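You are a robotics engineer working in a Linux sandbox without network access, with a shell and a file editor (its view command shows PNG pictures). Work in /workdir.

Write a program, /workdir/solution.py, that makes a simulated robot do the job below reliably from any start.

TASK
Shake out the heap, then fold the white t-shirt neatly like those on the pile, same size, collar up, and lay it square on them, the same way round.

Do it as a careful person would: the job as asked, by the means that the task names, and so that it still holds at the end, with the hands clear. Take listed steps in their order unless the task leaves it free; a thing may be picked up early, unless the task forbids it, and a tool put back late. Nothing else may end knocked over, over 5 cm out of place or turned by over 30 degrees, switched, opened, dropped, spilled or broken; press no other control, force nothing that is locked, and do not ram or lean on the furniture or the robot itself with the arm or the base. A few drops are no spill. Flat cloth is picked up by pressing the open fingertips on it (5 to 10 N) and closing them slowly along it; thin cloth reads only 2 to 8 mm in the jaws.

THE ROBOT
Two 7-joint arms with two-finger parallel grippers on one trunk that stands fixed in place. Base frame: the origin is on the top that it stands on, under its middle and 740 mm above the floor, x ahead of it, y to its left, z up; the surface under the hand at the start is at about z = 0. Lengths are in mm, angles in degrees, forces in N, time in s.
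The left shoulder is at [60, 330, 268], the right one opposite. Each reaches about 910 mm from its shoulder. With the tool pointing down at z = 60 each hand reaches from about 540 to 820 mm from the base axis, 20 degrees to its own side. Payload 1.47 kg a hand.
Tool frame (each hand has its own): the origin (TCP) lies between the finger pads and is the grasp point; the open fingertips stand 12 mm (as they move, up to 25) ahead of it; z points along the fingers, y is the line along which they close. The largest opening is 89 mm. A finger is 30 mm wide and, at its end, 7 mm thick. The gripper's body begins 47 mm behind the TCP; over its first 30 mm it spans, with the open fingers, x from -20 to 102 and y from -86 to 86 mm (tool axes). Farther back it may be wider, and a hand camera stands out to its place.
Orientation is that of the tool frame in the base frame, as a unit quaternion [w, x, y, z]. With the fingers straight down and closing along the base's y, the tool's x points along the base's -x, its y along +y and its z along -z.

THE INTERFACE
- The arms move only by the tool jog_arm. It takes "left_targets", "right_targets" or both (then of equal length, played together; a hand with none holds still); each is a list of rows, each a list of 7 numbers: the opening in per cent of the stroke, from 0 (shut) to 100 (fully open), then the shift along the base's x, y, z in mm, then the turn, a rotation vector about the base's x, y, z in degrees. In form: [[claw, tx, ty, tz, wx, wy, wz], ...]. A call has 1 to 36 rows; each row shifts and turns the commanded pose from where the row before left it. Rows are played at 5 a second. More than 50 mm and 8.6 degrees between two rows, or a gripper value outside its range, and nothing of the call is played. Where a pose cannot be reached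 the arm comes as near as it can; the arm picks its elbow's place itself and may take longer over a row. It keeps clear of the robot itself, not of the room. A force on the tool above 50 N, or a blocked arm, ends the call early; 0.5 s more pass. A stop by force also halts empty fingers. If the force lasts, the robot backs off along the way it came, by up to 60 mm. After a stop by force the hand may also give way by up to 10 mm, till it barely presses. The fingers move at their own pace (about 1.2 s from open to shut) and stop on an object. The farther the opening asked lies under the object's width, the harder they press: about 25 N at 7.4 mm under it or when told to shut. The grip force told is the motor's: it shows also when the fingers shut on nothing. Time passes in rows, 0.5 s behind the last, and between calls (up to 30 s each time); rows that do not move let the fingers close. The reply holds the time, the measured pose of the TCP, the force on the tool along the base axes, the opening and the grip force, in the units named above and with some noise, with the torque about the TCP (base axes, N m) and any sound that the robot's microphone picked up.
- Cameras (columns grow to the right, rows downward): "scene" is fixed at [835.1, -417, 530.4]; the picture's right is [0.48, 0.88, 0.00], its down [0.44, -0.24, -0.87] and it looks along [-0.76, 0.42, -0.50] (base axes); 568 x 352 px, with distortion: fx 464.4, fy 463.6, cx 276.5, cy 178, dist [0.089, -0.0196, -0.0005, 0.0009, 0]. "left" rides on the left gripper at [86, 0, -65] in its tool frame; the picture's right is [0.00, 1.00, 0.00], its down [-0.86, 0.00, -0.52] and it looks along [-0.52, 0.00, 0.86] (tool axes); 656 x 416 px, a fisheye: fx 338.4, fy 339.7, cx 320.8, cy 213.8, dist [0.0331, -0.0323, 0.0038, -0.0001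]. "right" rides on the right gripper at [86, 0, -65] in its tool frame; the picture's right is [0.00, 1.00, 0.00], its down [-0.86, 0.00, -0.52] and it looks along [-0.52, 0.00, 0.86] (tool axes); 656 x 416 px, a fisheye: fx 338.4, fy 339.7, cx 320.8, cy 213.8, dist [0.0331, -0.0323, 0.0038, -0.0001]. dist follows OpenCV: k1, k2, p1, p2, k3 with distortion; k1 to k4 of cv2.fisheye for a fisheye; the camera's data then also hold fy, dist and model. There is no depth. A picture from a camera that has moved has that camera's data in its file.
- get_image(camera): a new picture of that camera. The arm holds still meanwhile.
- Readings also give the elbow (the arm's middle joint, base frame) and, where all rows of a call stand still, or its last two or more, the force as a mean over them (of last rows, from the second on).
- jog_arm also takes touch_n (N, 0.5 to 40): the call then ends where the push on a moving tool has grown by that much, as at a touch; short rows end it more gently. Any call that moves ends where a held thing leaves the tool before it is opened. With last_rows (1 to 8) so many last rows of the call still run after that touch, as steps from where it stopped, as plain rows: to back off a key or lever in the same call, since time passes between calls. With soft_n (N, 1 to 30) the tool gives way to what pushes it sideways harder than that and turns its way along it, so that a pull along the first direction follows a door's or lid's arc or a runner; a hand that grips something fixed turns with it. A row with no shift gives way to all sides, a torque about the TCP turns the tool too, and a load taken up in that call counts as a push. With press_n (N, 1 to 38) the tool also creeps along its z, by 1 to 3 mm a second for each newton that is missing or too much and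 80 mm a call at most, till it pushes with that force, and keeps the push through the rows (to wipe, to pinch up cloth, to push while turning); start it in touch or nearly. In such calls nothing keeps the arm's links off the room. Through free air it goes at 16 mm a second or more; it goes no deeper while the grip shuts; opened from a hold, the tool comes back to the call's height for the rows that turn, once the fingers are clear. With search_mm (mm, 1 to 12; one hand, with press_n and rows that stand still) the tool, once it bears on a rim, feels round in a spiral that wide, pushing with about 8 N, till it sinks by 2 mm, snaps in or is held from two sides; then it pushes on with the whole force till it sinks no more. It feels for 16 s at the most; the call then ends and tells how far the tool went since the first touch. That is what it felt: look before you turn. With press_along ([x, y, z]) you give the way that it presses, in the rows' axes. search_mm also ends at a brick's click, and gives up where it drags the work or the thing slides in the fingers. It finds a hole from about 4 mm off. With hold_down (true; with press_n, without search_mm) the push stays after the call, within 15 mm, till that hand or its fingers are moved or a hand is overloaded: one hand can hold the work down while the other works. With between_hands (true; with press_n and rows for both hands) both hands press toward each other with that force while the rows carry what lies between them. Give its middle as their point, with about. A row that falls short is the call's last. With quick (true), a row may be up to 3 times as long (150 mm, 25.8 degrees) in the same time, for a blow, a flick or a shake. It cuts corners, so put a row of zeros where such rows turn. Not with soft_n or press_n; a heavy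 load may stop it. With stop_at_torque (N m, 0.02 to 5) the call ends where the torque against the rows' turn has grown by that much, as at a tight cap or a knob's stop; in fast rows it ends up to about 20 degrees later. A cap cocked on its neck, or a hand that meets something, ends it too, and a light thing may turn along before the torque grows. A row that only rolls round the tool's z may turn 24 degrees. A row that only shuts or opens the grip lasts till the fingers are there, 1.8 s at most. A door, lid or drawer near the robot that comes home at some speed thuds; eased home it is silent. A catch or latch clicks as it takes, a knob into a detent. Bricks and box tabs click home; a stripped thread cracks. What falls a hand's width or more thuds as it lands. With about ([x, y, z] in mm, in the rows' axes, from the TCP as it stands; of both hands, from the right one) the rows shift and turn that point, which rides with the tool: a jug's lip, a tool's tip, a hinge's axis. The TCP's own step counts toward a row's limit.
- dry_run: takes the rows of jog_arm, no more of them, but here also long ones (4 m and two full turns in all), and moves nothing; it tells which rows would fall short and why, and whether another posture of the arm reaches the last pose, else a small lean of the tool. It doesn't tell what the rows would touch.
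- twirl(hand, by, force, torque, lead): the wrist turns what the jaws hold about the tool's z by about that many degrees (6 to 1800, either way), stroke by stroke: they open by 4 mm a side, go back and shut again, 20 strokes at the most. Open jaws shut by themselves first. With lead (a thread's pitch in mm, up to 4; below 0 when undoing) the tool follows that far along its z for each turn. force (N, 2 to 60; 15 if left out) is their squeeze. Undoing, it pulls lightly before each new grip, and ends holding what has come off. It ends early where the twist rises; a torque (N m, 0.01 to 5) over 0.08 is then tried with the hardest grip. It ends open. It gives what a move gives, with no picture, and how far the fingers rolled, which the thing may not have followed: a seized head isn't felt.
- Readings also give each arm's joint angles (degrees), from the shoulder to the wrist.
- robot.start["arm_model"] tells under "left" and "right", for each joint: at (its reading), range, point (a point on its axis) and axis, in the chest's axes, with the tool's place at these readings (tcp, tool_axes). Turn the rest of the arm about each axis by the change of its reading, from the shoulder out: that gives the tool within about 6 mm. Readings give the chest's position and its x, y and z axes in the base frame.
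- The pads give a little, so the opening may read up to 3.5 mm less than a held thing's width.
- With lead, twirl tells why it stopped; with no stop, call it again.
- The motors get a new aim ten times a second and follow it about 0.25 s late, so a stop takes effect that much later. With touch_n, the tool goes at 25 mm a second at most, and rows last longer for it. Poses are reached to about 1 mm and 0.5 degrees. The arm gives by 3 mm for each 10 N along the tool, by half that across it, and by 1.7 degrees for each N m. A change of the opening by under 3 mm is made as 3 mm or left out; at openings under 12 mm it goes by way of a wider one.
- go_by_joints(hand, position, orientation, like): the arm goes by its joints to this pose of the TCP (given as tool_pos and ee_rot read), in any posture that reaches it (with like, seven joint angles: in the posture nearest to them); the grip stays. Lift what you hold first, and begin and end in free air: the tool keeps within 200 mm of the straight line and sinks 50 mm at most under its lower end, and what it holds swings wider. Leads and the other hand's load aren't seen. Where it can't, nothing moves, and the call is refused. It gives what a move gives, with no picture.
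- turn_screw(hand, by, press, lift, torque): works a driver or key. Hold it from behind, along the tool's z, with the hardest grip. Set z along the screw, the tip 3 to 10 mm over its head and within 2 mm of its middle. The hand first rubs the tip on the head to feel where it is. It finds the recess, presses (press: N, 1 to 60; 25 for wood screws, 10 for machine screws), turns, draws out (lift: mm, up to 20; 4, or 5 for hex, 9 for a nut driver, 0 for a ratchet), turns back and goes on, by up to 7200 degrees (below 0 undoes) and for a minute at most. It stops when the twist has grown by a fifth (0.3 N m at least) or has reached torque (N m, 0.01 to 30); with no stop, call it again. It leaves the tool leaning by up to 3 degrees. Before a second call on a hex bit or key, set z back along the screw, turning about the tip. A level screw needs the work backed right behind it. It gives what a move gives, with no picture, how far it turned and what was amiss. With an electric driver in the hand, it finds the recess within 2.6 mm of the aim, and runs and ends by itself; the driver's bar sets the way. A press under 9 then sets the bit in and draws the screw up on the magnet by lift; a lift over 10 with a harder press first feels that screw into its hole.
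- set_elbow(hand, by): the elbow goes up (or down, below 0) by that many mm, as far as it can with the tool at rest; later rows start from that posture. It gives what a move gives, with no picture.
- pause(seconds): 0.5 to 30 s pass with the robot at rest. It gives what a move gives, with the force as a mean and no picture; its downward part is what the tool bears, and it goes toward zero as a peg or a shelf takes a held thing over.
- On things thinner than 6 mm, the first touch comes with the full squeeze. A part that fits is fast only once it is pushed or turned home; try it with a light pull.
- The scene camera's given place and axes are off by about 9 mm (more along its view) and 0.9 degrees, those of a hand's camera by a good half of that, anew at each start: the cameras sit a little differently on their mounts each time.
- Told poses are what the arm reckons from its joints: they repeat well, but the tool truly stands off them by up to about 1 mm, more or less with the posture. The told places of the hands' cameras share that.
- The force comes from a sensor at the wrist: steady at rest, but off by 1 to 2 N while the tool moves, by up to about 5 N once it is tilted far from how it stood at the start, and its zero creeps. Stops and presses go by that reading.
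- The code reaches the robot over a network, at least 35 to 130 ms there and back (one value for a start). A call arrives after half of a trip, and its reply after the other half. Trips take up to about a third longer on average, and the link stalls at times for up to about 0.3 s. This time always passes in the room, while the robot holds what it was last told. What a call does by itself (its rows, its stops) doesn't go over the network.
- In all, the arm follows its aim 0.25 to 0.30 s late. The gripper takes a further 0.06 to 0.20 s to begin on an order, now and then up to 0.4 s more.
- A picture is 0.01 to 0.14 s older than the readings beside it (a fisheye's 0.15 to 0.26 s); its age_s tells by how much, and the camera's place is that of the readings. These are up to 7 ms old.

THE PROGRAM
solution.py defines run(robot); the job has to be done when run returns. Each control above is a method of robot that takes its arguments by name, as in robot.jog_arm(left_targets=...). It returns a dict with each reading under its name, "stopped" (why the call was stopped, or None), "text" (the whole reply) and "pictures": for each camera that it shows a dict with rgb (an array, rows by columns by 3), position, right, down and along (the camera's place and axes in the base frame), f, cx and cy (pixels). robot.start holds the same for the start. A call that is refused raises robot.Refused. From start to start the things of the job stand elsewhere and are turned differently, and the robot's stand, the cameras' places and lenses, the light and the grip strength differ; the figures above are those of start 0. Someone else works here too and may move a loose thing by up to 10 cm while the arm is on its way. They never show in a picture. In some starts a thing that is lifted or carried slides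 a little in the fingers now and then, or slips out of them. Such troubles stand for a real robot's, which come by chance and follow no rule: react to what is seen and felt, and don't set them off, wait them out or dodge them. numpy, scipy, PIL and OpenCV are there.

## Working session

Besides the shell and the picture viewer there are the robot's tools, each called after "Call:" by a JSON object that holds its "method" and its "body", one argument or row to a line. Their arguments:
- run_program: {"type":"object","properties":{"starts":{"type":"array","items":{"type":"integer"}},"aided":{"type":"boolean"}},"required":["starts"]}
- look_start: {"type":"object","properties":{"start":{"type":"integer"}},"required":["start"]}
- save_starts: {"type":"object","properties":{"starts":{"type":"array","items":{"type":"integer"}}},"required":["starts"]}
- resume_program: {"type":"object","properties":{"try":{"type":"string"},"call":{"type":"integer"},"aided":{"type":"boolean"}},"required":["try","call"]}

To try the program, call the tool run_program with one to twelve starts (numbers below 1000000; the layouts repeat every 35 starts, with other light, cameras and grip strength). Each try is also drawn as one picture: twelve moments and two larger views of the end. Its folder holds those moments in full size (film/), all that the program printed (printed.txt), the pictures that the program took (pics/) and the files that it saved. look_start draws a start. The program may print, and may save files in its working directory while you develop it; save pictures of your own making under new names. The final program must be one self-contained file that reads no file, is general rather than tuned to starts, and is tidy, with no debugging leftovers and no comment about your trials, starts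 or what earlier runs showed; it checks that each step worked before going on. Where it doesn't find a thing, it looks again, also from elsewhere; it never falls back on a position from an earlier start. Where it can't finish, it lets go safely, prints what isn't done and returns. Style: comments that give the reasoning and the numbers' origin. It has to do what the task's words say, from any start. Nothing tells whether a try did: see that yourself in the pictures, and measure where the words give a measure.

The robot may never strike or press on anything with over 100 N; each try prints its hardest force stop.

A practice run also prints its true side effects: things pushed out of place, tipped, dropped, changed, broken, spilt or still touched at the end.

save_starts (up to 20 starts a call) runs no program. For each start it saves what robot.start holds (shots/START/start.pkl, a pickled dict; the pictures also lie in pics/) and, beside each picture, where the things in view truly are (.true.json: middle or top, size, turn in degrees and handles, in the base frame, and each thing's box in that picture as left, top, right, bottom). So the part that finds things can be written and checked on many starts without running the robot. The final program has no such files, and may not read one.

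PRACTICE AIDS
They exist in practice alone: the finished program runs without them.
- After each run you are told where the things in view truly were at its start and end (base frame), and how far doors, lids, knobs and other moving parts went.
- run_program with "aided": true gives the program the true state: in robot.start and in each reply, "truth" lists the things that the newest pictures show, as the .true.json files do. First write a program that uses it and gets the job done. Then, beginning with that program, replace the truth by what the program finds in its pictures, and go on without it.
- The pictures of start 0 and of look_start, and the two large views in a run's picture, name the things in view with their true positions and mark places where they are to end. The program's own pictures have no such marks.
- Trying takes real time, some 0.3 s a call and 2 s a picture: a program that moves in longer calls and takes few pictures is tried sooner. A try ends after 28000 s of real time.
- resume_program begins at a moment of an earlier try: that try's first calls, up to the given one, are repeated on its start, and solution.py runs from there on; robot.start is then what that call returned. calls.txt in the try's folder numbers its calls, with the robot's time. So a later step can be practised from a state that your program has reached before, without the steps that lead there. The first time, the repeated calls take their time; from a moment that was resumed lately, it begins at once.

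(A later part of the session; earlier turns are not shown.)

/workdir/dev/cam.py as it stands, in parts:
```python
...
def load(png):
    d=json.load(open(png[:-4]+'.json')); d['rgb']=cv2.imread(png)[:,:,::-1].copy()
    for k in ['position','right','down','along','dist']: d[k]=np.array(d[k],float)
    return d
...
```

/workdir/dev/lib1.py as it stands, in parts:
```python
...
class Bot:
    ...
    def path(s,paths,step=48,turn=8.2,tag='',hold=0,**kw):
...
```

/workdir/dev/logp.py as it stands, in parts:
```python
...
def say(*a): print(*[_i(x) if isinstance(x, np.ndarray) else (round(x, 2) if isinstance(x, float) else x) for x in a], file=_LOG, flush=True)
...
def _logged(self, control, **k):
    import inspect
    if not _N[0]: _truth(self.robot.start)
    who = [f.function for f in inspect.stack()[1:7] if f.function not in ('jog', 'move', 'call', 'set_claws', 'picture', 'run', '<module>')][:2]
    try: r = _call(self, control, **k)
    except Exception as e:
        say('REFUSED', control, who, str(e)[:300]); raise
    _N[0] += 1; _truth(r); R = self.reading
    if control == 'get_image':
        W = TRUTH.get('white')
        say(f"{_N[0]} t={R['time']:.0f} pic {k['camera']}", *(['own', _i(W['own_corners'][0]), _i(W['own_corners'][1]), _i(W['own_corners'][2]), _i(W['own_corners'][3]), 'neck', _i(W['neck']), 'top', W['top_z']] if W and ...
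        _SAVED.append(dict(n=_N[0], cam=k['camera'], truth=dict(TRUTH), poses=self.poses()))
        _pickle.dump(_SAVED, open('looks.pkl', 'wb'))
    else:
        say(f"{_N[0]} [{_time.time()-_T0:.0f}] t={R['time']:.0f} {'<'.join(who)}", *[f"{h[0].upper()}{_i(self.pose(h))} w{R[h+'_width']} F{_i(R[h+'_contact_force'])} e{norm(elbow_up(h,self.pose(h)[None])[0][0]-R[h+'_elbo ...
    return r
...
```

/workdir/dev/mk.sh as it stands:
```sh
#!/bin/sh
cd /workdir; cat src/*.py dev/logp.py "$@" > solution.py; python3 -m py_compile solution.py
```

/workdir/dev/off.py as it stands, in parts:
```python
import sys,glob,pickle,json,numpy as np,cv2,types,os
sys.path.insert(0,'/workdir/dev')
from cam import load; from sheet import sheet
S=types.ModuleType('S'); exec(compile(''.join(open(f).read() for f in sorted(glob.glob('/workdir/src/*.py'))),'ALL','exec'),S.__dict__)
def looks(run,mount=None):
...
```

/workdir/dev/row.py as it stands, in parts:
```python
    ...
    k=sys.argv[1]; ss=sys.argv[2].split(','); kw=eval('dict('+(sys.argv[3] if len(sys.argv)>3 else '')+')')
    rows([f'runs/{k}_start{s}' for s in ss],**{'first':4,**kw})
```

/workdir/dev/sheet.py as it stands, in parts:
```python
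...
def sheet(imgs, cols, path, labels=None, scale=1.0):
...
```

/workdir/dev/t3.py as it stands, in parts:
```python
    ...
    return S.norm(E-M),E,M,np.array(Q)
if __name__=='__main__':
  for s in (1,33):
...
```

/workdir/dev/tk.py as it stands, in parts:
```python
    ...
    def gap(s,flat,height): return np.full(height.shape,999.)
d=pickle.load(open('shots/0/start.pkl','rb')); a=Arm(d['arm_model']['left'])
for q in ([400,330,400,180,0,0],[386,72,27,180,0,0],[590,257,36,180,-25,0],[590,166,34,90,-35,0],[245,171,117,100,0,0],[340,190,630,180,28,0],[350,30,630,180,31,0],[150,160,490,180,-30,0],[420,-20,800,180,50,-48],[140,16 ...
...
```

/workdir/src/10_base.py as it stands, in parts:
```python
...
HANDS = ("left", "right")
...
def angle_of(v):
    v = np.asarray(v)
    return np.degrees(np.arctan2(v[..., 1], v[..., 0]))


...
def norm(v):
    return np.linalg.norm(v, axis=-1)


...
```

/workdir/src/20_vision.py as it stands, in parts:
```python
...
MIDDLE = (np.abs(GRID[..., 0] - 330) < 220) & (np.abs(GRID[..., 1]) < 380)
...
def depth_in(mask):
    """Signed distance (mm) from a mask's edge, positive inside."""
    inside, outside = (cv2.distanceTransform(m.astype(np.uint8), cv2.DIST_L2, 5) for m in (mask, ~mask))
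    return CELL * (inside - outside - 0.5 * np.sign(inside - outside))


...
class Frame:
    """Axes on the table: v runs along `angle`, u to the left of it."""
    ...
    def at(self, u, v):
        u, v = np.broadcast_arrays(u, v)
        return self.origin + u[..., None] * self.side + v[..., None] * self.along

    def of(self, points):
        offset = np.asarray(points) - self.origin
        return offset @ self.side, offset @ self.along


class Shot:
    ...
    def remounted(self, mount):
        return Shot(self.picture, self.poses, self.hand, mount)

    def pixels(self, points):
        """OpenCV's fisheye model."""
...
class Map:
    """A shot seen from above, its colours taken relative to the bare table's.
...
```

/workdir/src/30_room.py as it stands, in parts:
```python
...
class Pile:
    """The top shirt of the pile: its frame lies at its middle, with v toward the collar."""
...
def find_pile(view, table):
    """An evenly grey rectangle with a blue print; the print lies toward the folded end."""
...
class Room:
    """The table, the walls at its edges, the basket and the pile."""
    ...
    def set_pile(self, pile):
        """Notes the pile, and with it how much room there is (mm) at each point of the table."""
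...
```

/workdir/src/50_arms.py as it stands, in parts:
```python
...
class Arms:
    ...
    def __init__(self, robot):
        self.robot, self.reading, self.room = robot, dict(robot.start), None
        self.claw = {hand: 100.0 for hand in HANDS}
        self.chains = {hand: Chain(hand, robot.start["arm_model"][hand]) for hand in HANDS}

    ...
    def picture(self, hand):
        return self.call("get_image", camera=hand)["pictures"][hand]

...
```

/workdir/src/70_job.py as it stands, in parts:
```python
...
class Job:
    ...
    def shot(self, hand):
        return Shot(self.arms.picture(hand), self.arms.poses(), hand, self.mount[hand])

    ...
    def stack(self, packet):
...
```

Call:
{"method": "run_program", "body": {
  "starts": [0,1,2,4,5,7,10,11,22,33,6,30],
  "aided": true
}}

```text
start 0: the program ran to its end; ended at 201 s after 97 calls; force stops 0; side effects: none; picture: runs/017_start0/film.png
truly, at the start (base frame, mm): white t-shirt middle [418.0, -172.0, 37.0], its own corners (two of the hem, then the upper outer ends) [[498.0, -176.0, 1.0], [418.0, -195.0, 1.0], [400.0, -71.0, 1.0], [476.0, -243.0, 3.0]], the middle of its top edge [334.0, -112.0, 2.0], 16% lying open; folded grey t-shirt middle [448.0, -506.0, 31.0], turned 97.0 degrees; folded black t-shirt middle [446.0, -502.0, 10.0], turned 94.0 degrees
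truly, at the end (base frame, mm): white t-shirt middle [373.0, 18.0, 5.0], its own corners (two of the hem, then the upper outer ends) [[109.0, 158.0, 2.0], [393.0, 310.0, 2.0], [563.0, -40.0, 17.0], [270.0, -165.0, 1.0]], the middle of its top edge [488.0, -167.0, 2.0], 91% lying open
TROUBLE Trouble('a move ended early (out of reach)')
TROUBLE Trouble('no clear way for the arms')
TROUBLE Trouble('no clear way for the arms')

start 1: the program ran to its end; ended at 220 s after 102 calls; force stops 0; side effects: none; picture: runs/017_start1/film.png
truly, at the start (base frame, mm): white t-shirt middle [386.0, -70.0, 36.0], its own corners (two of the hem, then the upper outer ends) [[399.0, -139.0, 2.0], [369.0, -94.0, 2.0], [384.0, 38.0, 1.0], [463.0, -97.0, 11.0]], the middle of its top edge [393.0, -32.0, 40.0], 16% lying open; folded grey t-shirt middle [398.0, -379.0, 31.0], turned 90.0 degrees; folded black t-shirt middle [401.0, -370.0, 10.0], turned 87.0 degrees
truly, at the end (base frame, mm): white t-shirt middle [352.0, 32.0, 5.0], its own corners (two of the hem, then the upper outer ends) [[100.0, 212.0, 2.0], [428.0, 330.0, 9.0], [573.0, -47.0, 21.0], [225.0, -111.0, 1.0]], the middle of its top edge [427.0, -175.0, 2.0], 93% lying open
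TROUBLE Trouble('a move ended early (stopped (left hand): the arm was blocked (arm near the other arm); the commanded pose is now the measured one)')

start 2: the program ran to its end; ended at 624 s after 293 calls; force stops 0; side effects: none; picture: runs/017_start2/film.png
truly, at the start (base frame, mm): white t-shirt middle [386.0, -70.0, 36.0], its own corners (two of the hem, then the upper outer ends) [[399.0, -139.0, 2.0], [369.0, -94.0, 2.0], [384.0, 38.0, 1.0], [463.0, -97.0, 11.0]], the middle of its top edge [393.0, -32.0, 40.0], 16% lying open; folded grey t-shirt middle [388.0, -466.0, 31.0], turned 97.0 degrees; folded black t-shirt middle [386.0, -462.0, 10.0], turned 94.0 degrees
truly, at the end (base frame, mm): white t-shirt middle [399.0, -463.0, 62.0], its own corners (two of the hem, then the upper outer ends) [[297.0, -540.0, 56.0], [326.0, -410.0, 43.0], [253.0, -424.0, 44.0], [407.0, -494.0, 53.0]], the middle of its top edge [329.0, -471.0, 44.0], 25% lying open; folded grey t-shirt middle [388.0, -466.0, 31.0], turned 97.0 degrees

start 4: the program ran to its end; ended at 535 s after 247 calls; force stops 0; side effects: none; picture: runs/017_start4/film.png
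truly, at the start (base frame, mm): white t-shirt middle [336.0, -170.0, 36.0], its own corners (two of the hem, then the upper outer ends) [[349.0, -239.0, 2.0], [319.0, -194.0, 2.0], [334.0, -62.0, 1.0], [413.0, -197.0, 11.0]], the middle of its top edge [343.0, -132.0, 40.0], 16% lying open; folded grey t-shirt middle [367.0, -596.0, 31.0], turned 96.0 degrees; folded black t-shirt middle [364.0, -592.0, 10.0], turned 93.0 degrees
truly, at the end (base frame, mm): white t-shirt middle [360.0, -595.0, 58.0], its own corners (two of the hem, then the upper outer ends) [[266.0, -664.0, 43.0], [272.0, -587.0, 43.0], [233.0, -517.0, 11.0], [256.0, -713.0, 29.0]], the middle of its top edge [284.0, -610.0, 59.0], 27% lying open

start 5: the program ran to its end; ended at 638 s after 307 calls; force stops 0; side effects: none; picture: runs/017_start5/film.png
truly, at the start (base frame, mm): white t-shirt middle [314.0, -150.0, 37.0], its own corners (two of the hem, then the upper outer ends) [[301.0, -81.0, 2.0], [331.0, -126.0, 2.0], [316.0, -258.0, 1.0], [237.0, -123.0, 11.0]], the middle of its top edge [307.0, -189.0, 40.0], 16% lying open; folded grey t-shirt middle [360.0, -525.0, 31.0], turned 87.0 degrees; folded black t-shirt middle [363.0, -514.0, 10.0], turned 85.0 degrees
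truly, at the end (base frame, mm): white t-shirt middle [357.0, -521.0, 63.0], its own corners (two of the hem, then the upper outer ends) [[268.0, -568.0, 51.0], [280.0, -479.0, 51.0], [225.0, -471.0, 43.0], [300.0, -538.0, 56.0]], the middle of its top edge [289.0, -505.0, 47.0], 25% lying open; folded grey t-shirt middle [360.0, -525.0, 31.0], turned 87.0 degrees
TROUBLE Missed('a pinch took no cloth')

start 7: the program ran to its end; ended at 356 s after 178 calls; force stops 0; side effects: none; picture: runs/017_start7/film.png
truly, at the start (base frame, mm): white t-shirt middle [368.0, -22.0, 37.0], its own corners (two of the hem, then the upper outer ends) [[448.0, -26.0, 1.0], [368.0, -45.0, 1.0], [350.0, 79.0, 1.0], [426.0, -93.0, 3.0]], the middle of its top edge [284.0, 38.0, 2.0], 16% lying open; folded grey t-shirt middle [382.0, -460.0, 31.0], turned 90.0 degrees; folded black t-shirt middle [384.0, -451.0, 10.0], turned 87.0 degrees
truly, at the end (base frame, mm): white t-shirt middle [273.0, 243.0, 5.0], its own corners (two of the hem, then the upper outer ends) [[465.0, 463.0, 2.0], [526.0, 121.0, 10.0], [196.0, -15.0, 10.0], [140.0, 480.0, 7.0]], the middle of its top edge [269.0, 230.0, 6.0], 73% lying open
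truly, parts that move: light switch rocker turns from -7 (shut) to 7 (open) degrees: 7 at the start, 7 to 7 on the way, 7 at the end
TROUBLE Trouble('no clear way for the arms')

start 10: the program ran to its end; ended at 362 s after 167 calls; force stops 0; side effects: none; picture: runs/017_start10/film.png
truly, at the start (base frame, mm): white t-shirt middle [386.0, -20.0, 36.0], its own corners (two of the hem, then the upper outer ends) [[399.0, -89.0, 2.0], [369.0, -44.0, 2.0], [384.0, 88.0, 1.0], [463.0, -47.0, 11.0]], the middle of its top edge [393.0, 18.0, 40.0], 16% lying open; folded grey t-shirt middle [403.0, -413.0, 31.0], turned 116.0 degrees; folded black t-shirt middle [400.0, -406.0, 10.0], turned 113.0 degrees
truly, at the end (base frame, mm): white t-shirt middle [404.0, -409.0, 59.0], its own corners (two of the hem, then the upper outer ends) [[358.0, -462.0, 43.0], [316.0, -404.0, 43.0], [243.0, -381.0, 1.0], [402.0, -428.0, 52.0]], the middle of its top edge [331.0, -417.0, 43.0], 26% lying open; folded grey t-shirt middle [403.0, -413.0, 31.0], turned 116.0 degrees

start 11: the program ran to its end; ended at 323 s after 156 calls; force stops 0; side effects: none; picture: runs/017_start11/film.png
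truly, at the start (base frame, mm): white t-shirt middle [386.0, -70.0, 36.0], its own corners (two of the hem, then the upper outer ends) [[399.0, -139.0, 2.0], [369.0, -94.0, 2.0], [384.0, 38.0, 1.0], [463.0, -97.0, 11.0]], the middle of its top edge [393.0, -32.0, 40.0], 16% lying open; folded grey t-shirt middle [406.0, -427.0, 31.0], turned 95.0 degrees; folded black t-shirt middle [404.0, -422.0, 10.0], turned 92.0 degrees
truly, at the end (base frame, mm): white t-shirt middle [397.0, -419.0, 61.0], its own corners (two of the hem, then the upper outer ends) [[326.0, -484.0, 52.0], [326.0, -372.0, 43.0], [265.0, -344.0, 13.0], [361.0, -412.0, 49.0]], the middle of its top edge [343.0, -414.0, 45.0], 24% lying open; folded grey t-shirt middle [406.0, -427.0, 31.0], turned 95.0 degrees

start 22: the program ran to its end; ended at 157 s after 81 calls; force stops 0; side effects: shirt is still touched; picture: runs/017_start22/film.png
truly, at the start (base frame, mm): white t-shirt middle [318.0, -22.0, 37.0], its own corners (two of the hem, then the upper outer ends) [[398.0, -26.0, 1.0], [318.0, -45.0, 1.0], [300.0, 79.0, 1.0], [376.0, -93.0, 3.0]], the middle of its top edge [234.0, 38.0, 2.0], 16% lying open; folded grey t-shirt middle [341.0, -323.0, 31.0], turned 93.0 degrees; folded black t-shirt middle [341.0, -317.0, 10.0], turned 91.0 degrees
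truly, at the end (base frame, mm): white t-shirt middle [235.0, 254.0, 7.0], its own corners (two of the hem, then the upper outer ends) [[193.0, -39.0, 10.0], [282.0, 197.0, 2.0], [95.0, 493.0, 15.0], [469.0, 187.0, 9.0]], the middle of its top edge [319.0, 426.0, 2.0], 68% lying open
TROUBLE Trouble('no clear way for the arms')
TROUBLE Trouble('no clear way for the arms')
TROUBLE Trouble('no clear way for the arms')

start 33: the program ran to its end; ended at 190 s after 90 calls; force stops 0; side effects: none; picture: runs/017_start33/film.png
truly, at the start (base frame, mm): white t-shirt middle [418.0, -172.0, 37.0], its own corners (two of the hem, then the upper outer ends) [[498.0, -176.0, 1.0], [418.0, -195.0, 1.0], [400.0, -71.0, 1.0], [476.0, -243.0, 3.0]], the middle of its top edge [334.0, -112.0, 2.0], 16% lying open; folded grey t-shirt middle [477.0, -551.0, 31.0], turned 103.0 degrees; folded black t-shirt middle [475.0, -550.0, 10.0], turned 100.0 degrees
truly, at the end (base frame, mm): white t-shirt middle [392.0, 48.0, 5.0], its own corners (two of the hem, then the upper outer ends) [[112.0, 164.0, 11.0], [403.0, 344.0, 9.0], [596.0, 26.0, 22.0], [309.0, -151.0, 42.0]], the middle of its top edge [513.0, -137.0, 2.0], 90% lying open
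TROUBLE Trouble('no clear way for the arms')
TROUBLE Trouble('no clear way for the arms')
TROUBLE Trouble('no clear way for the arms')

start 6: the program ran to its end; ended at 21 s after 13 calls; force stops 0; side effects: none; picture: runs/017_start6/film.png
truly, at the start (base frame, mm): white t-shirt middle [131.0, 151.0, 36.0], its own corners (two of the hem, then the upper outer ends) [[92.0, 93.0, 2.0], [103.0, 146.0, 2.0], [206.0, 229.0, 1.0], [167.0, 78.0, 11.0]], the middle of its top edge [164.0, 173.0, 40.0], 16% lying open; folded grey t-shirt middle [330.0, 410.0, 31.0], turned -139.0 degrees; folded black t-shirt middle [319.0, 404.0, 10.0], turned -142.0 degrees
truly, at the end (base frame, mm): white t-shirt middle [131.0, 151.0, 36.0], its own corners (two of the hem, then the upper outer ends) [[92.0, 93.0, 2.0], [103.0, 146.0, 2.0], [206.0, 229.0, 1.0], [167.0, 78.0, 11.0]], the middle of its top edge [164.0, 173.0, 40.0], 16% lying open; folded grey t-shirt middle [330.0, 410.0, 31.0], turned -139.0 degrees; folded black t-shirt middle [319.0, 404.0, 10.0], turned -142.0 degrees
STOP Trouble('the arms cannot get into place for a look')

start 30: the program ran to its end; ended at 206 s after 92 calls; force stops 0; side effects: none; picture: runs/017_start30/film.png
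truly, at the start (base frame, mm): white t-shirt middle [131.0, 151.0, 36.0], its own corners (two of the hem, then the upper outer ends) [[92.0, 93.0, 2.0], [103.0, 146.0, 2.0], [206.0, 229.0, 1.0], [167.0, 78.0, 11.0]], the middle of its top edge [164.0, 173.0, 40.0], 16% lying open; folded grey t-shirt middle [333.0, 437.0, 31.0], turned -135.0 degrees; folded black t-shirt middle [325.0, 432.0, 10.0], turned -138.0 degrees; washing basket middle [730.0, 316.0, 45.0], turned 149.0 degrees
truly, at the end (base frame, mm): white t-shirt middle [382.0, 38.0, 5.0], its own corners (two of the hem, then the upper outer ends) [[363.0, -249.0, 5.0], [99.0, -59.0, 9.0], [319.0, 281.0, 1.0], [565.0, 12.0, 3.0]], the middle of its top edge [521.0, 204.0, 2.0], 91% lying open
truly, parts that move: light switch rocker turns from -7 (shut) to 7 (open) degrees: 7 at the start, 7 to 7 on the way, 7 at the end
TROUBLE Trouble('the arms cannot make a fold where the shirt lies')
```

```bash
cd /workdir; export OMP_NUM_THREADS=1 OPENBLAS_NUM_THREADS=1; for s in 2 4 5 10 11; do echo "== $s"; grep -v "^[0-9]" runs/017_start$s/log.txt | grep -v "^  pinch\|^  span\|^lay to\|^  tips\|^calib" | cut -c1-170 | sed 's/^state \([0-9.]*\).*/state \1/' | tr '\n' ';' ; echo; done; python3 dev/row.py 017 2,4 "scale=0.4,cols=10,first=6"
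```

```text
== 2
variant 0;state 0.42;state 0.54;state 0.69;state 0.58;state 0.74;state 0.61;state 0.68;state 0.63;state 0.67;state 0.98;   flat? 116.07 129.08 358.84;hem [490,88] 170.27 face_up None ink 0 direct True 24;  turns True;state 0.99;   flat? 7.45 29.74 481.97;hem [444,-204] 108.85 face_up None ink 364 direct True 24;  turns False;state 0.99;   flat? 5.08 6.94 487.54;hem [432,-197] 108.45 face_up True ink 361 direct True 24;  turns True;state 0.97;   flat? 14.85 21.84 470.44;hem [441,-194] 108.05 face_up False ink 0 direct True 24;  turns False;state 0.98;   flat? 6.97 9.58 488.88;flap 1 [210,383,161,21] [112,123];one flap [278,288] wanted [278,282];flap -1 [169,368,133,23] [80,80];strip [196,208,206,202,205,208] wanted [205,208,212,215,217,218] out 3.15 len 488.97;packet [341,126] 114.6 216.0 225.0 out [2,1,1,19];DONE;
== 4
variant 0;state 0.41;state 0.58;state 0.61;state 0.93;   flat? 116.48 135.61 444.78;hem [370,176] 270.83 face_up None ink 0 direct True 22;  turns False;state 0.71;state 0.64;state 0.96;   flat? 119.51 134.04 370.52;hem [205,-12] 3.33 face_up None ink 0 direct True 22;  turns False;state 0.99;   flat? 5.11 6.84 487.82;hem [376,-239] 99.27 face_up True ink 367 direct True 22;  turns True;state 0.98;   flat? 10.35 29.51 490.72;hem [380,266] 259.92 face_up False ink 0 direct True 22;  turns False;state 0.98;   flat? 8.66 23.4 493.27;hem [372,250] 260.21 face_up False ink 0 direct True 22;  turns False;state 0.99;   flat? 9.25 16.87 492.04;flap 1 [213,385,167,22] [118,118];one flap [275,282] wanted [278,282];flap -1 [163,335,133,20] [83,80];strip [199,209,214,219,235,229] wanted [204,207,211,214,216,217] out 4.99 len 486.46;packet [305,-95] 259.53 232.0 223.0 out [5,4,3,22];DONE;
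== 5
variant 2;state 0.44;TROUBLE Missed('a pinch took no cloth');state 0.4;state 0.66;state 0.59;state 0.61;state 0.71;state 0.72;state 0.62;state 0.56;state 0.58;state 0.96;   flat? 118.39 131.59 359.98;hem [201,18] -0.8 face_up None ink 0 direct True 23;  turns False;state 0.99;   flat? 10.31 12.06 492.59;hem [375,-233] 99.32 face_up True ink 402 direct True 23;  turns True;state 0.98;   flat? 10.21 28.7 491.17;hem [377,254] 259.61 face_up False ink 0 direct True 23;  turns False;state 0.99;   flat? 10.31 18.76 495.91;hem [373,254] 260.95 face_up False ink 0 direct True 23;  turns False;state 0.99;   flat? 8.48 9.85 492.2;flap 1 [214,385,168,21] [116,119];one flap [278,286] wanted [278,282];flap -1 [188,373,140,21] [78,75];strip [194,208,219,225,233,235] wanted [204,207,211,214,216,217] out 2.29 len 487.57;packet [320,-100] 259.5 233.0 228.0 out [6,4,2,8];DONE;
== 10
variant 0;state 0.42;state 0.65;state 0.59;state 0.64;state 0.96;   flat? 129.61 144.66 356.63;hem [517,168] 185.92 face_up None ink 0 direct True 24;  turns True;state 0.99;   flat? 6.96 19.1 485.16;hem [402,-213] 99.82 face_up None ink 0 direct True 24;  turns False;state 0.96;   flat? 5.74 9.25 484.57;flap 1 [198,335,164,33] [118,122];one flap [280,283] wanted [277,281];flap -1 [183,346,133,28] [82,77];strip [201,202,208,210,217,219] wanted [203,206,210,213,215,216] out 8.2 len 481.59;packet [320,130] 109.6 213.0 226.0 out [2,2,1,14];DONE;
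== 11
variant 0;state 0.42;state 0.65;state 0.55;state 0.59;state 0.98;   flat? 6.77 7.87 479.9;hem [338,338] 266.51 face_up False ink 0 direct True 24;  turns False;state 0.95;   flat? 7.72 15.94 488.64;flap 1 [194,335,169,40] [131,117];one flap [284,286] wanted [277,281];flap -1 [184,370,136,21] [83,74];strip [206,221,223,227,231,229] wanted [203,206,210,213,215,216] out 3.73 len 485.24;packet [352,-114] 255.25 226.0 228.0 out [5,2,3,11];DONE;
```

View /workdir/out/a.png

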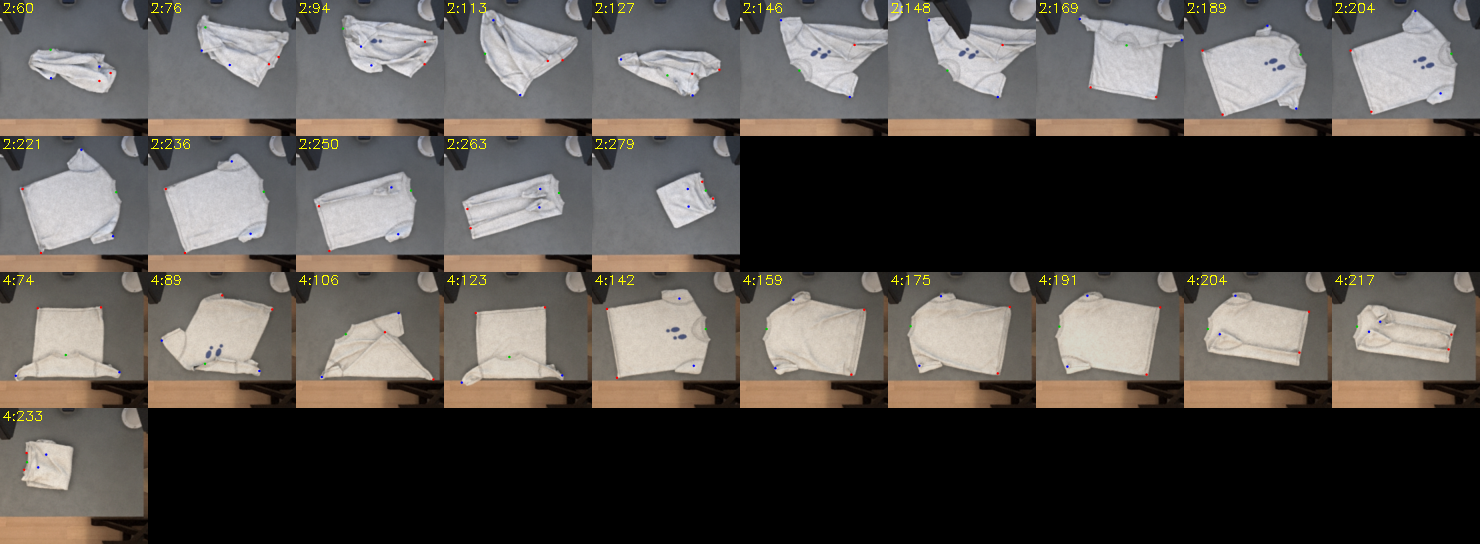

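```bash
cd /workdir && export OMP_NUM_THREADS=1 OPENBLAS_NUM_THREADS=1; ls runs/017_start2/film; cat > dev/fin.py <<'E'
# packet before transfer, result on the pile (top view, pile outline from truth), and the simulator's end view
import sys; sys.path.insert(0,'/workdir/dev')
from off import *
def local(shot,F,z,half=190,k=1.0):
    g=np.arange(-half,half,1/k); P=F.at(-g[None],-g[:,None]); at=shot.pixels(np.concatenate([P,np.full(P.shape[:2]+(1,),z)],-1)).astype(np.float32)
    im=cv2.remap(shot.picture['rgb'],at,None,cv2.INTER_CUBIC)[:,:,::-1].astype(float); return np.clip(im*225/np.percentile(im,98),0,255).astype(np.uint8).copy(),lambda p:np.round((half-np.stack(F.of(p),-1))*k).astype(np.int32)
def marks(im,to,l):
    W=l['truth'].get('white')
    for c,col in zip(W['own_corners']+[W['neck']],[(0,0,255)]*2+[(255,0,0)]*2+[(0,200,0)]): cv2.circle(im,to(np.array(c[:2])).tolist(),3,col,-1)
if __name__=='__main__':
    ims=[]
    for s in sys.argv[2].split(','):
        run=f'runs/{sys.argv[1]}_start{s}'; L=looks(run); l=L[-1]; G=l['truth']['grey']; F=S.Frame(G['centre'][:2],G['yaw']+90)
        W=L[-2]['truth']['white']; c=np.array(W['centre'][:2]); im,to=local(L[-2]['shot'],S.Frame(c,S.angle_of(np.array(W['neck'][:2])-c)),16,160); marks(im,to,L[-2]); cv2.putText(im,s,(2,14),0,.5,(0,255,255),1); ims.append(im)
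        im,to=local(l['shot'],F,58,160); cv2.polylines(im,[to(F.at(np.array([-1,1,1,-1])*107.5,np.array([-1,-1,1,1])*122))],True,(0,0,255),1); marks(im,to,l); ims.append(im)
        W=l['truth']['white']; u,v=F.of(np.array(W['corners'])[:,:2]); print(s,'u',u.round(),'v',v.round(),'top',W['top_z'],{k:v for k,v in W.items() if k not in('corners','own_corners','name','neck','centre','top_z','box')})
    n=len(ims)//2; sheet(ims[0::2]+ims[1::2],n if n<7 else (n+1)//2,'out/a.png')
E
python3 dev/fin.py 017 2,4,5,10,11
```

```text
00_0s.png
01_26s.png
02_64s.png
03_88s.png
04_111s.png
05_141s.png
06_196s.png
07_248s.png
08_311s.png
09_387s.png
10_538s.png
11_624s.png
2 u [  96. -122.  -64.   81.] v [-111.  -30.  135.   95.] top 107.0 {'lies_open': 0.25}
4 u [  60. -107. -109.  119.] v [-102.  -46.  122.  115.] top 112.0 {'lies_open': 0.27}
5 u [  85. -139.  -42.   81.] v [-96. -15. 144.  81.] top 101.0 {'lies_open': 0.25}
10 u [  87. -111. -114.   74.] v [-96. -54. 129.  92.] top 108.0 {'lies_open': 0.26}
11 u [  91.  -78. -104.   63.] v [-75. -79. 127. 104.] top 100.0 {'lies_open': 0.24}
```

View /workdir/out/a.png

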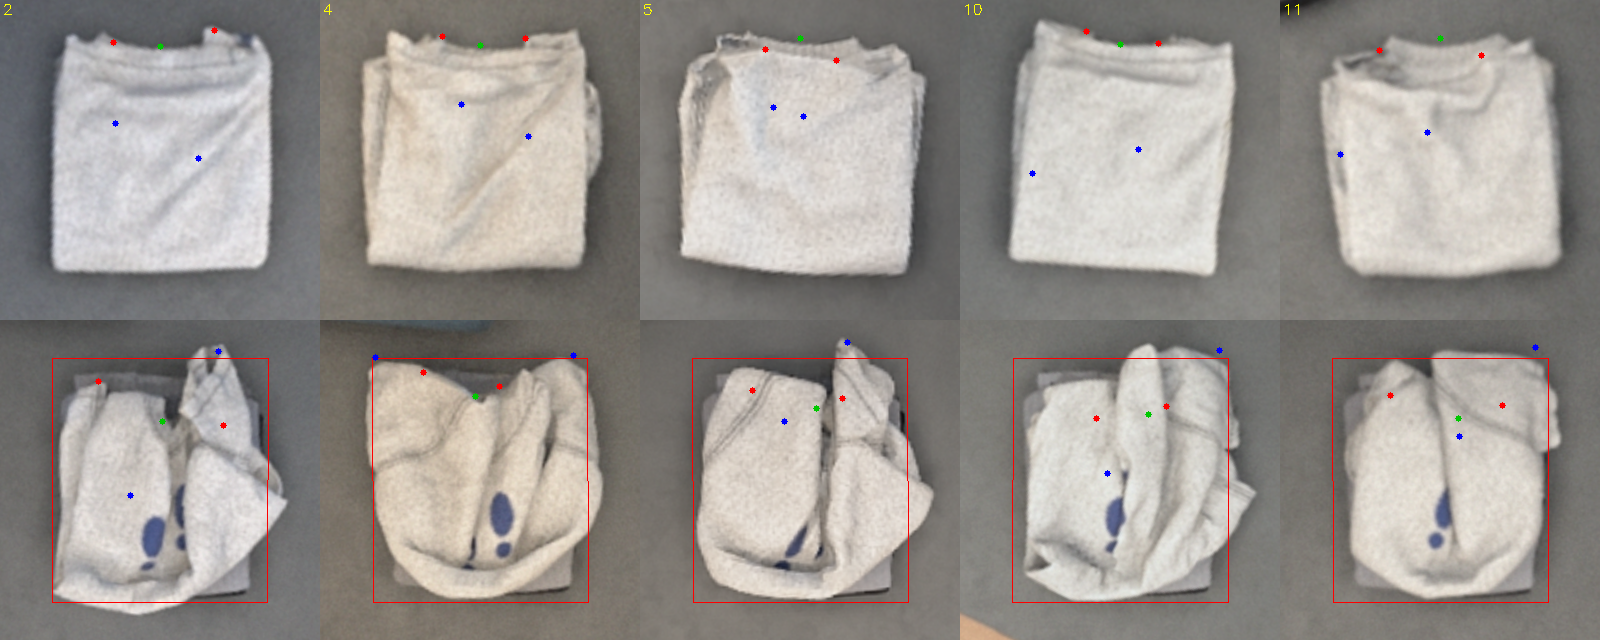

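```bash
cd /workdir && cat dev/e13.py; ls runs | grep 013; tail -22 runs/013_start33/log.txt | cut -c1-200; for s in 2 11; do tail -16 runs/017_start$s/log.txt | cut -c1-200; done
```

```text
@guarded
def run(robot):
    j,cloth=resumed(robot,'right',[2.2,-4.9,-2.5,0.1,-0.3,0.0]); hand='right'
    F,w,l=squared(cloth.mask,Frame(cloth.middle,351)); K=Frame(F.at(0,-l/2),F.angle)
    P=j.room.pile; ins=14; L=Frame(P.frame.at(0,-l/2+ins),P.frame.angle+180)
    grasp=[g for g in grasps([(K.at(0,ins),K.angle)],j.room,[hand])][0]
    pose=grasp[hand]; pose[2]+=4; mid=heading(hand,L.origin)+180
    turn=mid+wrap(pose[3]+L.angle-K.angle-mid)-pose[3]
    down=[(v,z+PILE_TOP+5) for v,z in descent(l-10)]
    st=[(K.at(0,0.25*l),0,130),(K.at(0,0.6*l),0,l+60),(K.at(0,0.6*l),0,down[0][1]),(L.at(0,down[0][0]),1,down[0][1])]+[(L.at(0,v),1,z) for v,z in down[1:]]
    stops=stops_for(grasp,[[[*p,z,s*turn,0,0] for p,s,z in st]],j.room)
    j.pinch({**grasp,'left':np.array([500,250,170,270,0,-35.])},70); j.shot('left')
    j.carry(stops[:1],step=30); j.shot('left'); j.carry(stops[1:3],step=30); j.shot('left'); j.arms.picture('scene')
    j.carry(stops[3:4],step=35); j.travel({'left':np.array([520,-130,200,270,0,-35.])}); j.shot('left')
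    j.carry(stops[4:6],step=30); j.shot('left'); j.carry(stops[6:],step=30); j.shot('left'); j.let_go([hand],L.angle)
    over_pile(j)
013_start33
1 t=217 pic right own [620,-77,6] [619,-29,2] [497,28,14] [514,-67,14] neck [598,-45,2] top 35.0
2 [7] t=222 travel<pinch L[500,250,169,270,0,-35] w88.3 F[0,0,0] e6 R[391,-16,45,260,0,0] w61.9 F[-1,0,0] e210 
3 [18] t=224 pinch<_run_code L[500,250,169,270,0,-35] w88.3 F[0,0,0] e6 R[392,-16,29,260,0,0] w61.9 F[-1,0,3] e212 
4 [34] t=227 pinch L[500,250,169,270,0,-35] w88.3 F[0,0,0] e6 R[392,-16,30,260,0,0] w5.2 F[0,0,7] e212 
5 t=227 pic left own [600,-82,5] [600,-31,2] [484,29,14] [496,-66,15] neck [584,-46,2] top 42.0
6 [45] t=228 carry L[500,250,169,270,0,-35] w88.3 F[0,0,0] e6 R[436,-25,127,260,0,0] w4.8 F[0,0,0] e198 
7 t=228 pic left own [601,-81,3] [600,-30,2] [487,26,26] [498,-66,18] neck [584,-47,2] top 127.0
8 [58] t=231 carry L[500,250,169,270,0,-35] w88.3 F[0,0,0] e6 R[520,-38,334,260,0,0] w4.8 F[0,0,-1] e137 
9 t=231 pic left own [526,-91,91] [552,-33,98] [525,12,211] [515,-69,179] neck [514,-30,92] top 333.0
10 t=231 pic scene own [531,-93,92] [557,-34,98] [527,12,211] [517,-70,179] neck [519,-32,92] top 333.0
11 [79] t=236 carry L[500,250,169,270,0,-35] w88.3 F[0,0,0] e6 R[299,-588,333,281,0,0] w4.3 F[0,0,-1] e402 
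12 [91] t=240 travel L[520,-129,200,270,0,-35] w88.3 F[0,0,0] e38 R[299,-588,333,281,0,0] w4.3 F[0,0,-1] e402 
13 t=240 pic left own [314,-632,88] [330,-572,96] [285,-540,203] [300,-618,175] neck [297,-572,92] top 332.0
14 [108] t=243 carry L[520,-129,200,270,0,-35] w88.3 F[0,0,0] e38 R[468,-554,177,281,0,0] w4.3 F[0,0,0] e383 
15 t=243 pic left own [371,-630,36] [385,-557,43] [437,-507,57] [415,-600,70] neck [349,-569,5] top 176.0
16 [120] t=245 carry L[520,-129,200,270,0,-35] w88.3 F[0,0,0] e38 R[570,-533,77,281,0,0] w4.8 F[-2,0,1] e338 
17 t=245 pic left own [397,-636,52] [393,-557,51] [457,-504,55] [454,-598,63] neck [372,-573,43] top 97.0
18 [134] t=246 let_go L[520,-129,200,270,0,-35] w88.3 F[0,0,0] e38 R[571,-533,76,282,0,0] w30.4 F[0,0,0] e339 
19 [140] t=248 let_go L[520,-129,200,270,0,-35] w88.3 F[0,0,0] e38 R[590,-528,136,282,0,0] w30.4 F[-1,0,0] e314 
20 [144] t=253 travel<over_pile L[520,-129,200,270,0,-35] w88.3 F[0,0,0] e38 R[429,-553,380,180,20,0] w88.8 F[0,0,0] e386 
21 t=253 pic right own [397,-638,48] [392,-557,49] [456,-504,56] [453,-599,62] neck [370,-573,43] top 83.0
  pinch 16.52 ('r', [382, 37, 46, 205, 0, 0])
280 [2053] t=594 go_by_joints<travel L[380,329,520,180,5,0] w31.7 F[-1,0,0] e1 R[382,36,134,205,0,0] w88.9 F[1,0,0] e1 
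281 [2054] t=596 pinch<stack L[380,330,520,180,5,0] w31.7 F[-1,0,0] e1 R[382,36,134,205,0,0] w62.9 F[1,0,0] e1 
282 [2056] t=597 pinch<stack L[380,330,520,180,5,0] w31.7 F[-1,0,0] e1 R[382,37,46,205,0,0] w62.9 F[1,0,0] e1 
283 [2063] t=599 pinch<stack L[380,330,520,180,5,0] w31.7 F[0,0,0] e1 R[382,38,27,205,0,0] w62.9 F[0,-1,3] e1 
284 [2073] t=601 pinch<stack L[380,330,520,180,5,0] w31.7 F[-1,0,0] e1 R[382,39,31,205,0,0] w6.8 F[0,0,7] e0 
285 [2101] t=608 carry<stack L[380,329,520,180,5,0] w31.7 F[-1,0,0] e1 R[400,-565,360,101,0,0] w6.5 F[1,-1,-1] e54 
286 [2107] t=610 go_by_joints<reset_elbows L[380,330,520,180,5,0] w31.7 F[-1,0,0] e1 R[399,-565,360,101,0,0] w6.5 F[1,-1,-1] e1 
287 [2114] t=612 carry<stack L[380,330,520,180,5,0] w31.7 F[-1,0,0] e1 R[244,-482,360,96,0,0] w6.0 F[1,0,0] e15 
288 [2131] t=616 carry<stack L[380,330,520,180,5,0] w31.7 F[-1,0,0] e1 R[492,-453,78,96,0,0] w6.5 F[-2,-1,5] e11 
289 [2140] t=618 let_go<stack L[380,330,520,180,5,0] w31.7 F[-1,0,0] e1 R[492,-452,79,96,0,0] w31.2 F[1,0,0] e11 
290 [2145] t=619 let_go<stack L[380,329,520,180,5,0] w31.7 F[-1,0,0] e1 R[510,-451,172,96,0,0] w31.2 F[1,0,0] e4 
291 [2149] t=622 go_by_joints<travel L[380,329,520,180,5,0] w31.7 F[-1,0,0] e1 R[362,-464,480,180,25,0] w31.2 F[1,0,0] e7 
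292 [2150] t=624 hold_eye<view L[380,330,520,180,5,0] w31.7 F[-1,0,0] e1 R[362,-464,480,180,25,0] w88.9 F[1,0,0] e8 
293 t=624 pic right own [297,-540,56] [326,-410,43] [253,-424,44] [407,-494,53] neck [329,-471,44] top 107.0
DONE
  pinch 15.81 ('r', [378, -17, 46, 165, 0, 0])
143 [1176] t=295 go_by_joints<travel L[380,330,520,180,5,0] w30.9 F[-1,0,0] e0 R[378,-17,134,165,0,0] w88.8 F[0,0,0] e1 
144 [1178] t=296 pinch<stack L[380,330,520,180,5,0] w30.9 F[0,0,0] e0 R[378,-17,134,165,0,0] w62.7 F[0,0,0] e1 
145 [1180] t=297 pinch<stack L[380,330,520,180,5,0] w30.9 F[0,0,0] e0 R[378,-16,47,165,0,0] w62.7 F[0,0,0] e1 
146 [1191] t=299 pinch<stack L[380,330,520,180,5,0] w30.9 F[0,0,0] e0 R[378,-17,26,165,0,0] w62.7 F[0,0,1] e1 
147 [1210] t=302 pinch<stack L[380,330,520,180,5,0] w30.9 F[0,1,0] e0 R[379,-16,29,165,0,0] w4.8 F[0,0,7] e1 
148 [1244] t=308 carry<stack L[380,330,520,180,5,0] w30.9 F[0,0,0] e0 R[464,-426,364,250,0,0] w4.8 F[0,0,-1] e55 
149 [1252] t=310 go_by_joints<reset_elbows L[380,330,520,180,5,0] w30.9 F[0,1,0] e0 R[464,-426,364,250,0,0] w4.8 F[0,0,-1] e1 
150 [1264] t=312 carry<stack L[380,330,520,180,5,0] w30.9 F[0,0,0] e1 R[255,-432,364,274,-12,-1] w4.5 F[0,0,0] e15 
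151 [1285] t=316 carry<stack L[380,330,520,180,5,0] w30.9 F[0,0,0] e0 R[506,-411,76,275,0,0] w4.8 F[-2,0,3] e0 
152 [1291] t=317 let_go<stack L[380,330,520,180,5,0] w30.9 F[0,1,0] e0 R[507,-411,76,275,0,0] w30.9 F[1,0,0] e1 
153 [1297] t=318 let_go<stack L[380,330,520,180,5,0] w30.9 F[0,0,0] e1 R[526,-409,171,275,0,0] w30.9 F[0,0,0] e1 
154 [1300] t=321 go_by_joints<travel L[380,330,520,180,5,0] w30.9 F[0,0,0] e1 R[376,-419,480,180,25,0] w30.9 F[0,0,0] e2 
155 [1301] t=322 hold_eye<view L[380,330,520,180,5,0] w30.9 F[0,0,0] e0 R[376,-419,480,180,25,0] w88.8 F[0,0,0] e1 
156 t=322 pic right own [326,-484,52] [326,-372,43] [265,-344,13] [361,-412,49] neck [343,-414,45] top 100.0
DONE
```

```bash
cd /workdir && export OMP_NUM_THREADS=1 OPENBLAS_NUM_THREADS=1; python3 - <<'E'
import sys; sys.path.insert(0,'/workdir/dev')
from off import *
fs=sorted(glob.glob('runs/013_start33/pics/*.png')); fs=[f for f in fs if 'scene' not in f][-8:]; print(fs)
sheet([cv2.resize(cv2.imread(f),(492,312)) for f in fs[-8:]],3,'out/a.png')
E
head -3 runs/017_start11/calls.txt; sed -n '140,150p' runs/017_start11/calls.txt | cut -c1-150
```

```text
['runs/013_start33/pics/109_right.png', 'runs/013_start33/pics/113_left.png', 'runs/013_start33/pics/116_left.png', 'runs/013_start33/pics/118_left.png', 'runs/013_start33/pics/122_left.png', 'runs/013_start33/pics/124_left.png', 'runs/013_start33/pics/127_left.png', 'runs/013_start33/pics/131_right.png']
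1 4.2 s go_by_joints
2 8.3 s go_by_joints
3 8.4 s get_image
140 289.2 s get_image
141 292.2 s go_by_joints
142 292.3 s get_image
143 295.0 s go_by_joints
144 296.4 s jog_arm
145 297.3 s jog_arm
146 299.3 s jog_arm
147 301.9 s jog_arm
148 307.7 s jog_arm
149 309.5 s go_by_joints
150 312.1 s jog_arm
```

View /workdir/out/a.png

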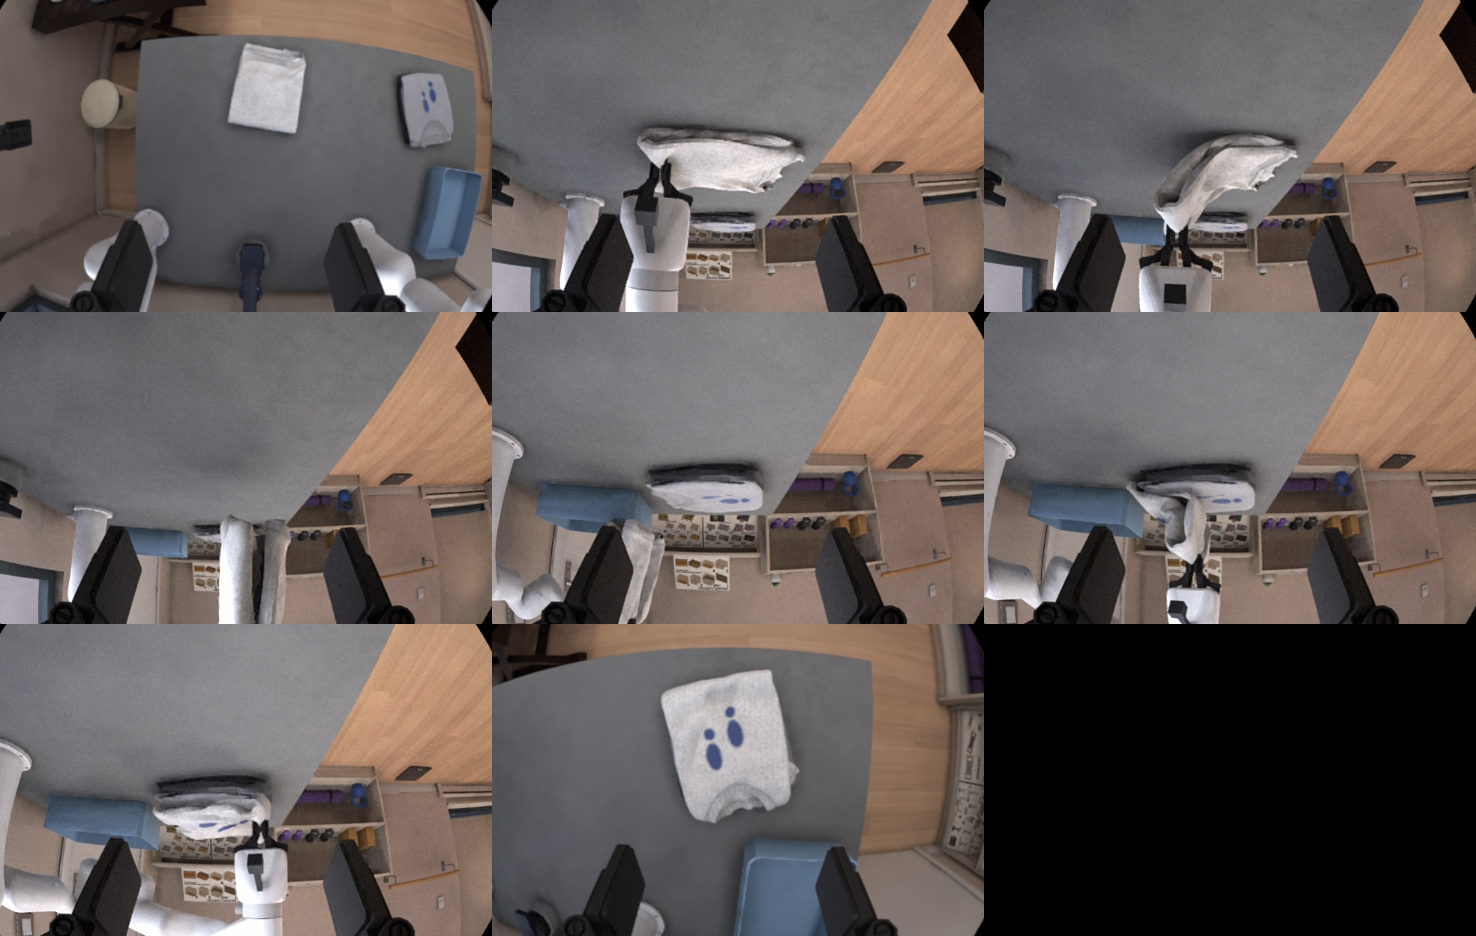

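```bash
cd /workdir && export OMP_NUM_THREADS=1 OPENBLAS_NUM_THREADS=1
cat > dev/ctx.py <<'E'
import sys,zlib,base64; sys.path.insert(0,'/workdir/dev')
from off import *
D={}
for a in sys.argv[1:]:
    k,s=a.split(':'); run=f'runs/{k}_start{s}'; L=looks(run); eye=L[-1]['cam']; m=L[-1]['mount']
    i=[n for n,l in enumerate(L) if abs(l['poses'][eye][4]+8)<7 and abs(l['poses'][eye][2]-500)<3][0]
    first=[l for l in L if l['cam']==eye][0]['shot'].remounted(m); R=S.Room([L[i+1]['shot'],L[i]['shot'],first]); P=S.find_pile(S.Map(L[i+1]['shot'],40,R.table),R.table)
    D[a]=dict(eye=eye,mount=m.tolist(),table=np.packbits(R.table).tobytes(),basket=np.packbits(R.off_basket<0).tobytes(),walls=[(o.tolist(),float(d)) for o,d in R.walls],
      pile=(P.frame.origin.tolist(),P.frame.angle,float(P.width),float(P.length),P.ink.tolist(),float(P.light)),states=[(l['n'],l['truth']['white']['centre'],l['truth']['white']['neck']) for l in L if 'white' in l['truth']])
D['model']=pickle.load(open('shots/0/start.pkl','rb'))['arm_model']
open('dev/ctxdata.py','w').write('\nimport base64,zlib\nCTX=eval(zlib.decompress(base64.b64decode(%r)).decode())\n'%base64.b64encode(zlib.compress(repr(D).encode(),9)))
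E
cat > dev/res2.py <<'E'
def resumed(robot):
    W=[t for t in robot.start['truth'] if 'white' in t['name']][0]
    d,key=min((norm(np.subtract(c,W['centre']))+norm(np.subtract(k,W['neck'])),a) for a in CTX if a!='model' for n,c,k in CTX[a]['states']); C=CTX[key]; say('ctx',key,float(d))
    robot.start.setdefault('arm_model',CTX['model']); j=Job(robot); j.eye=C['eye']; j.mount[j.eye]=np.array(C['mount']); R=Room.__new__(Room)
    un=lambda b:np.unpackbits(np.frombuffer(b,np.uint8))[:MIDDLE.size].reshape(MIDDLE.shape)>0
    R.table=un(C['table']); R.on_table=depth_in(R.table); R.off_basket=-depth_in(un(C['basket'])); R.walls=[(np.array(o),x) for o,x in C['walls']]
    p=C['pile']; R.set_pile(Pile(Frame(p[0],p[1]),p[2],p[3],np.array(p[4]),p[5])); j.room=j.arms.room=R
    for h in HANDS: j.arms.claw[h]=round(robot.start[h+'_width']/0.888)
    return j,key
def guarded(f):
    def run(robot):
        try: f(robot)
        except Exception as e:
            import traceback; say(traceback.format_exc()); print('CRASH',repr(e))
    return run
E
python3 dev/ctx.py 017:11 017:10 017:2 017:4 017:5; ls -la dev/ctxdata.py; for s in 10 11; do grep -n -B3 "^flap\|^packet\|^strip" runs/017_start$s/log.txt | grep "pic" | cut -c1-60; done
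cat > dev/e18.py <<'E'
@guarded
def run(robot):
    import time; print('wall',time.strftime('%H:%M:%S'),list(robot.start))
    j,key=resumed(robot); print(key)
E
dev/mk.sh dev/ctxdata.py dev/res2.py dev/e18.py
```

```text
-rw-r--r-- 1 agent agent 20358 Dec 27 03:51 dev/ctxdata.py
144-111 t=243 pic right own [587,-133,21] [285,-242,10] [185
161-124 t=269 pic right own [575,-141,20] [369,-217,14] [240
177-137 t=296 pic right own [457,-188,19] [383,-216,14] [248
193-151 t=326 pic right own [309,246,13] [239,228,11] [247,7
195-153 t=330 pic right own [309,246,13] [239,228,11] [247,7
125-99 t=208 pic right own [288,252,7] [587,146,15] [483,-17
142-112 t=232 pic right own [308,250,6] [519,186,14] [445,-1
158-125 t=257 pic right own [413,206,13] [507,193,14] [445,-
175-140 t=289 pic right own [279,-198,6] [372,-238,27] [445,
177-142 t=292 pic right own [279,-198,6] [372,-238,27] [445,
```

Call:
{"method": "resume_program", "body": {
  "try": "017_start11",
  "call": 99,
  "aided": true
}}

```text
start 11: the program ran to its end; ended at 208 s after 0 calls; force stops 0; side effects: none; picture: runs/018_start11/film.png
truly, at the start (base frame, mm): white t-shirt middle [386.0, -70.0, 36.0], its own corners (two of the hem, then the upper outer ends) [[399.0, -139.0, 2.0], [369.0, -94.0, 2.0], [384.0, 38.0, 1.0], [463.0, -97.0, 11.0]], the middle of its top edge [393.0, -32.0, 40.0], 16% lying open; folded grey t-shirt middle [406.0, -427.0, 31.0], turned 95.0 degrees; folded black t-shirt middle [404.0, -422.0, 10.0], turned 92.0 degrees
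truly, at the end (base frame, mm): white t-shirt middle [367.0, -33.0, 5.0], its own corners (two of the hem, then the upper outer ends) [[288.0, 252.0, 7.0], [587.0, 146.0, 15.0], [483.0, -174.0, 1.0], [140.0, -88.0, 8.0]], the middle of its top edge [296.0, -245.0, 2.0], 89% lying open
wall 04:00:34 ['stopped', 'text', 'time', 'left_tool_pos', 'left_ee_rot', 'left_contact_force', 'left_torque', 'left_width', 'left_grip_force', 'left_joint angles', 'left_elbow', 'right_tool_pos', 'right_ee_rot', 'right_contact_force', 'right_torque', 'right_width', 'right_grip_force', 'right_joint angles', 'right_elbow', 'chest position', 'chest axes', 'taken', 'truth', 'pictures', 'arm_model']
017:11
```

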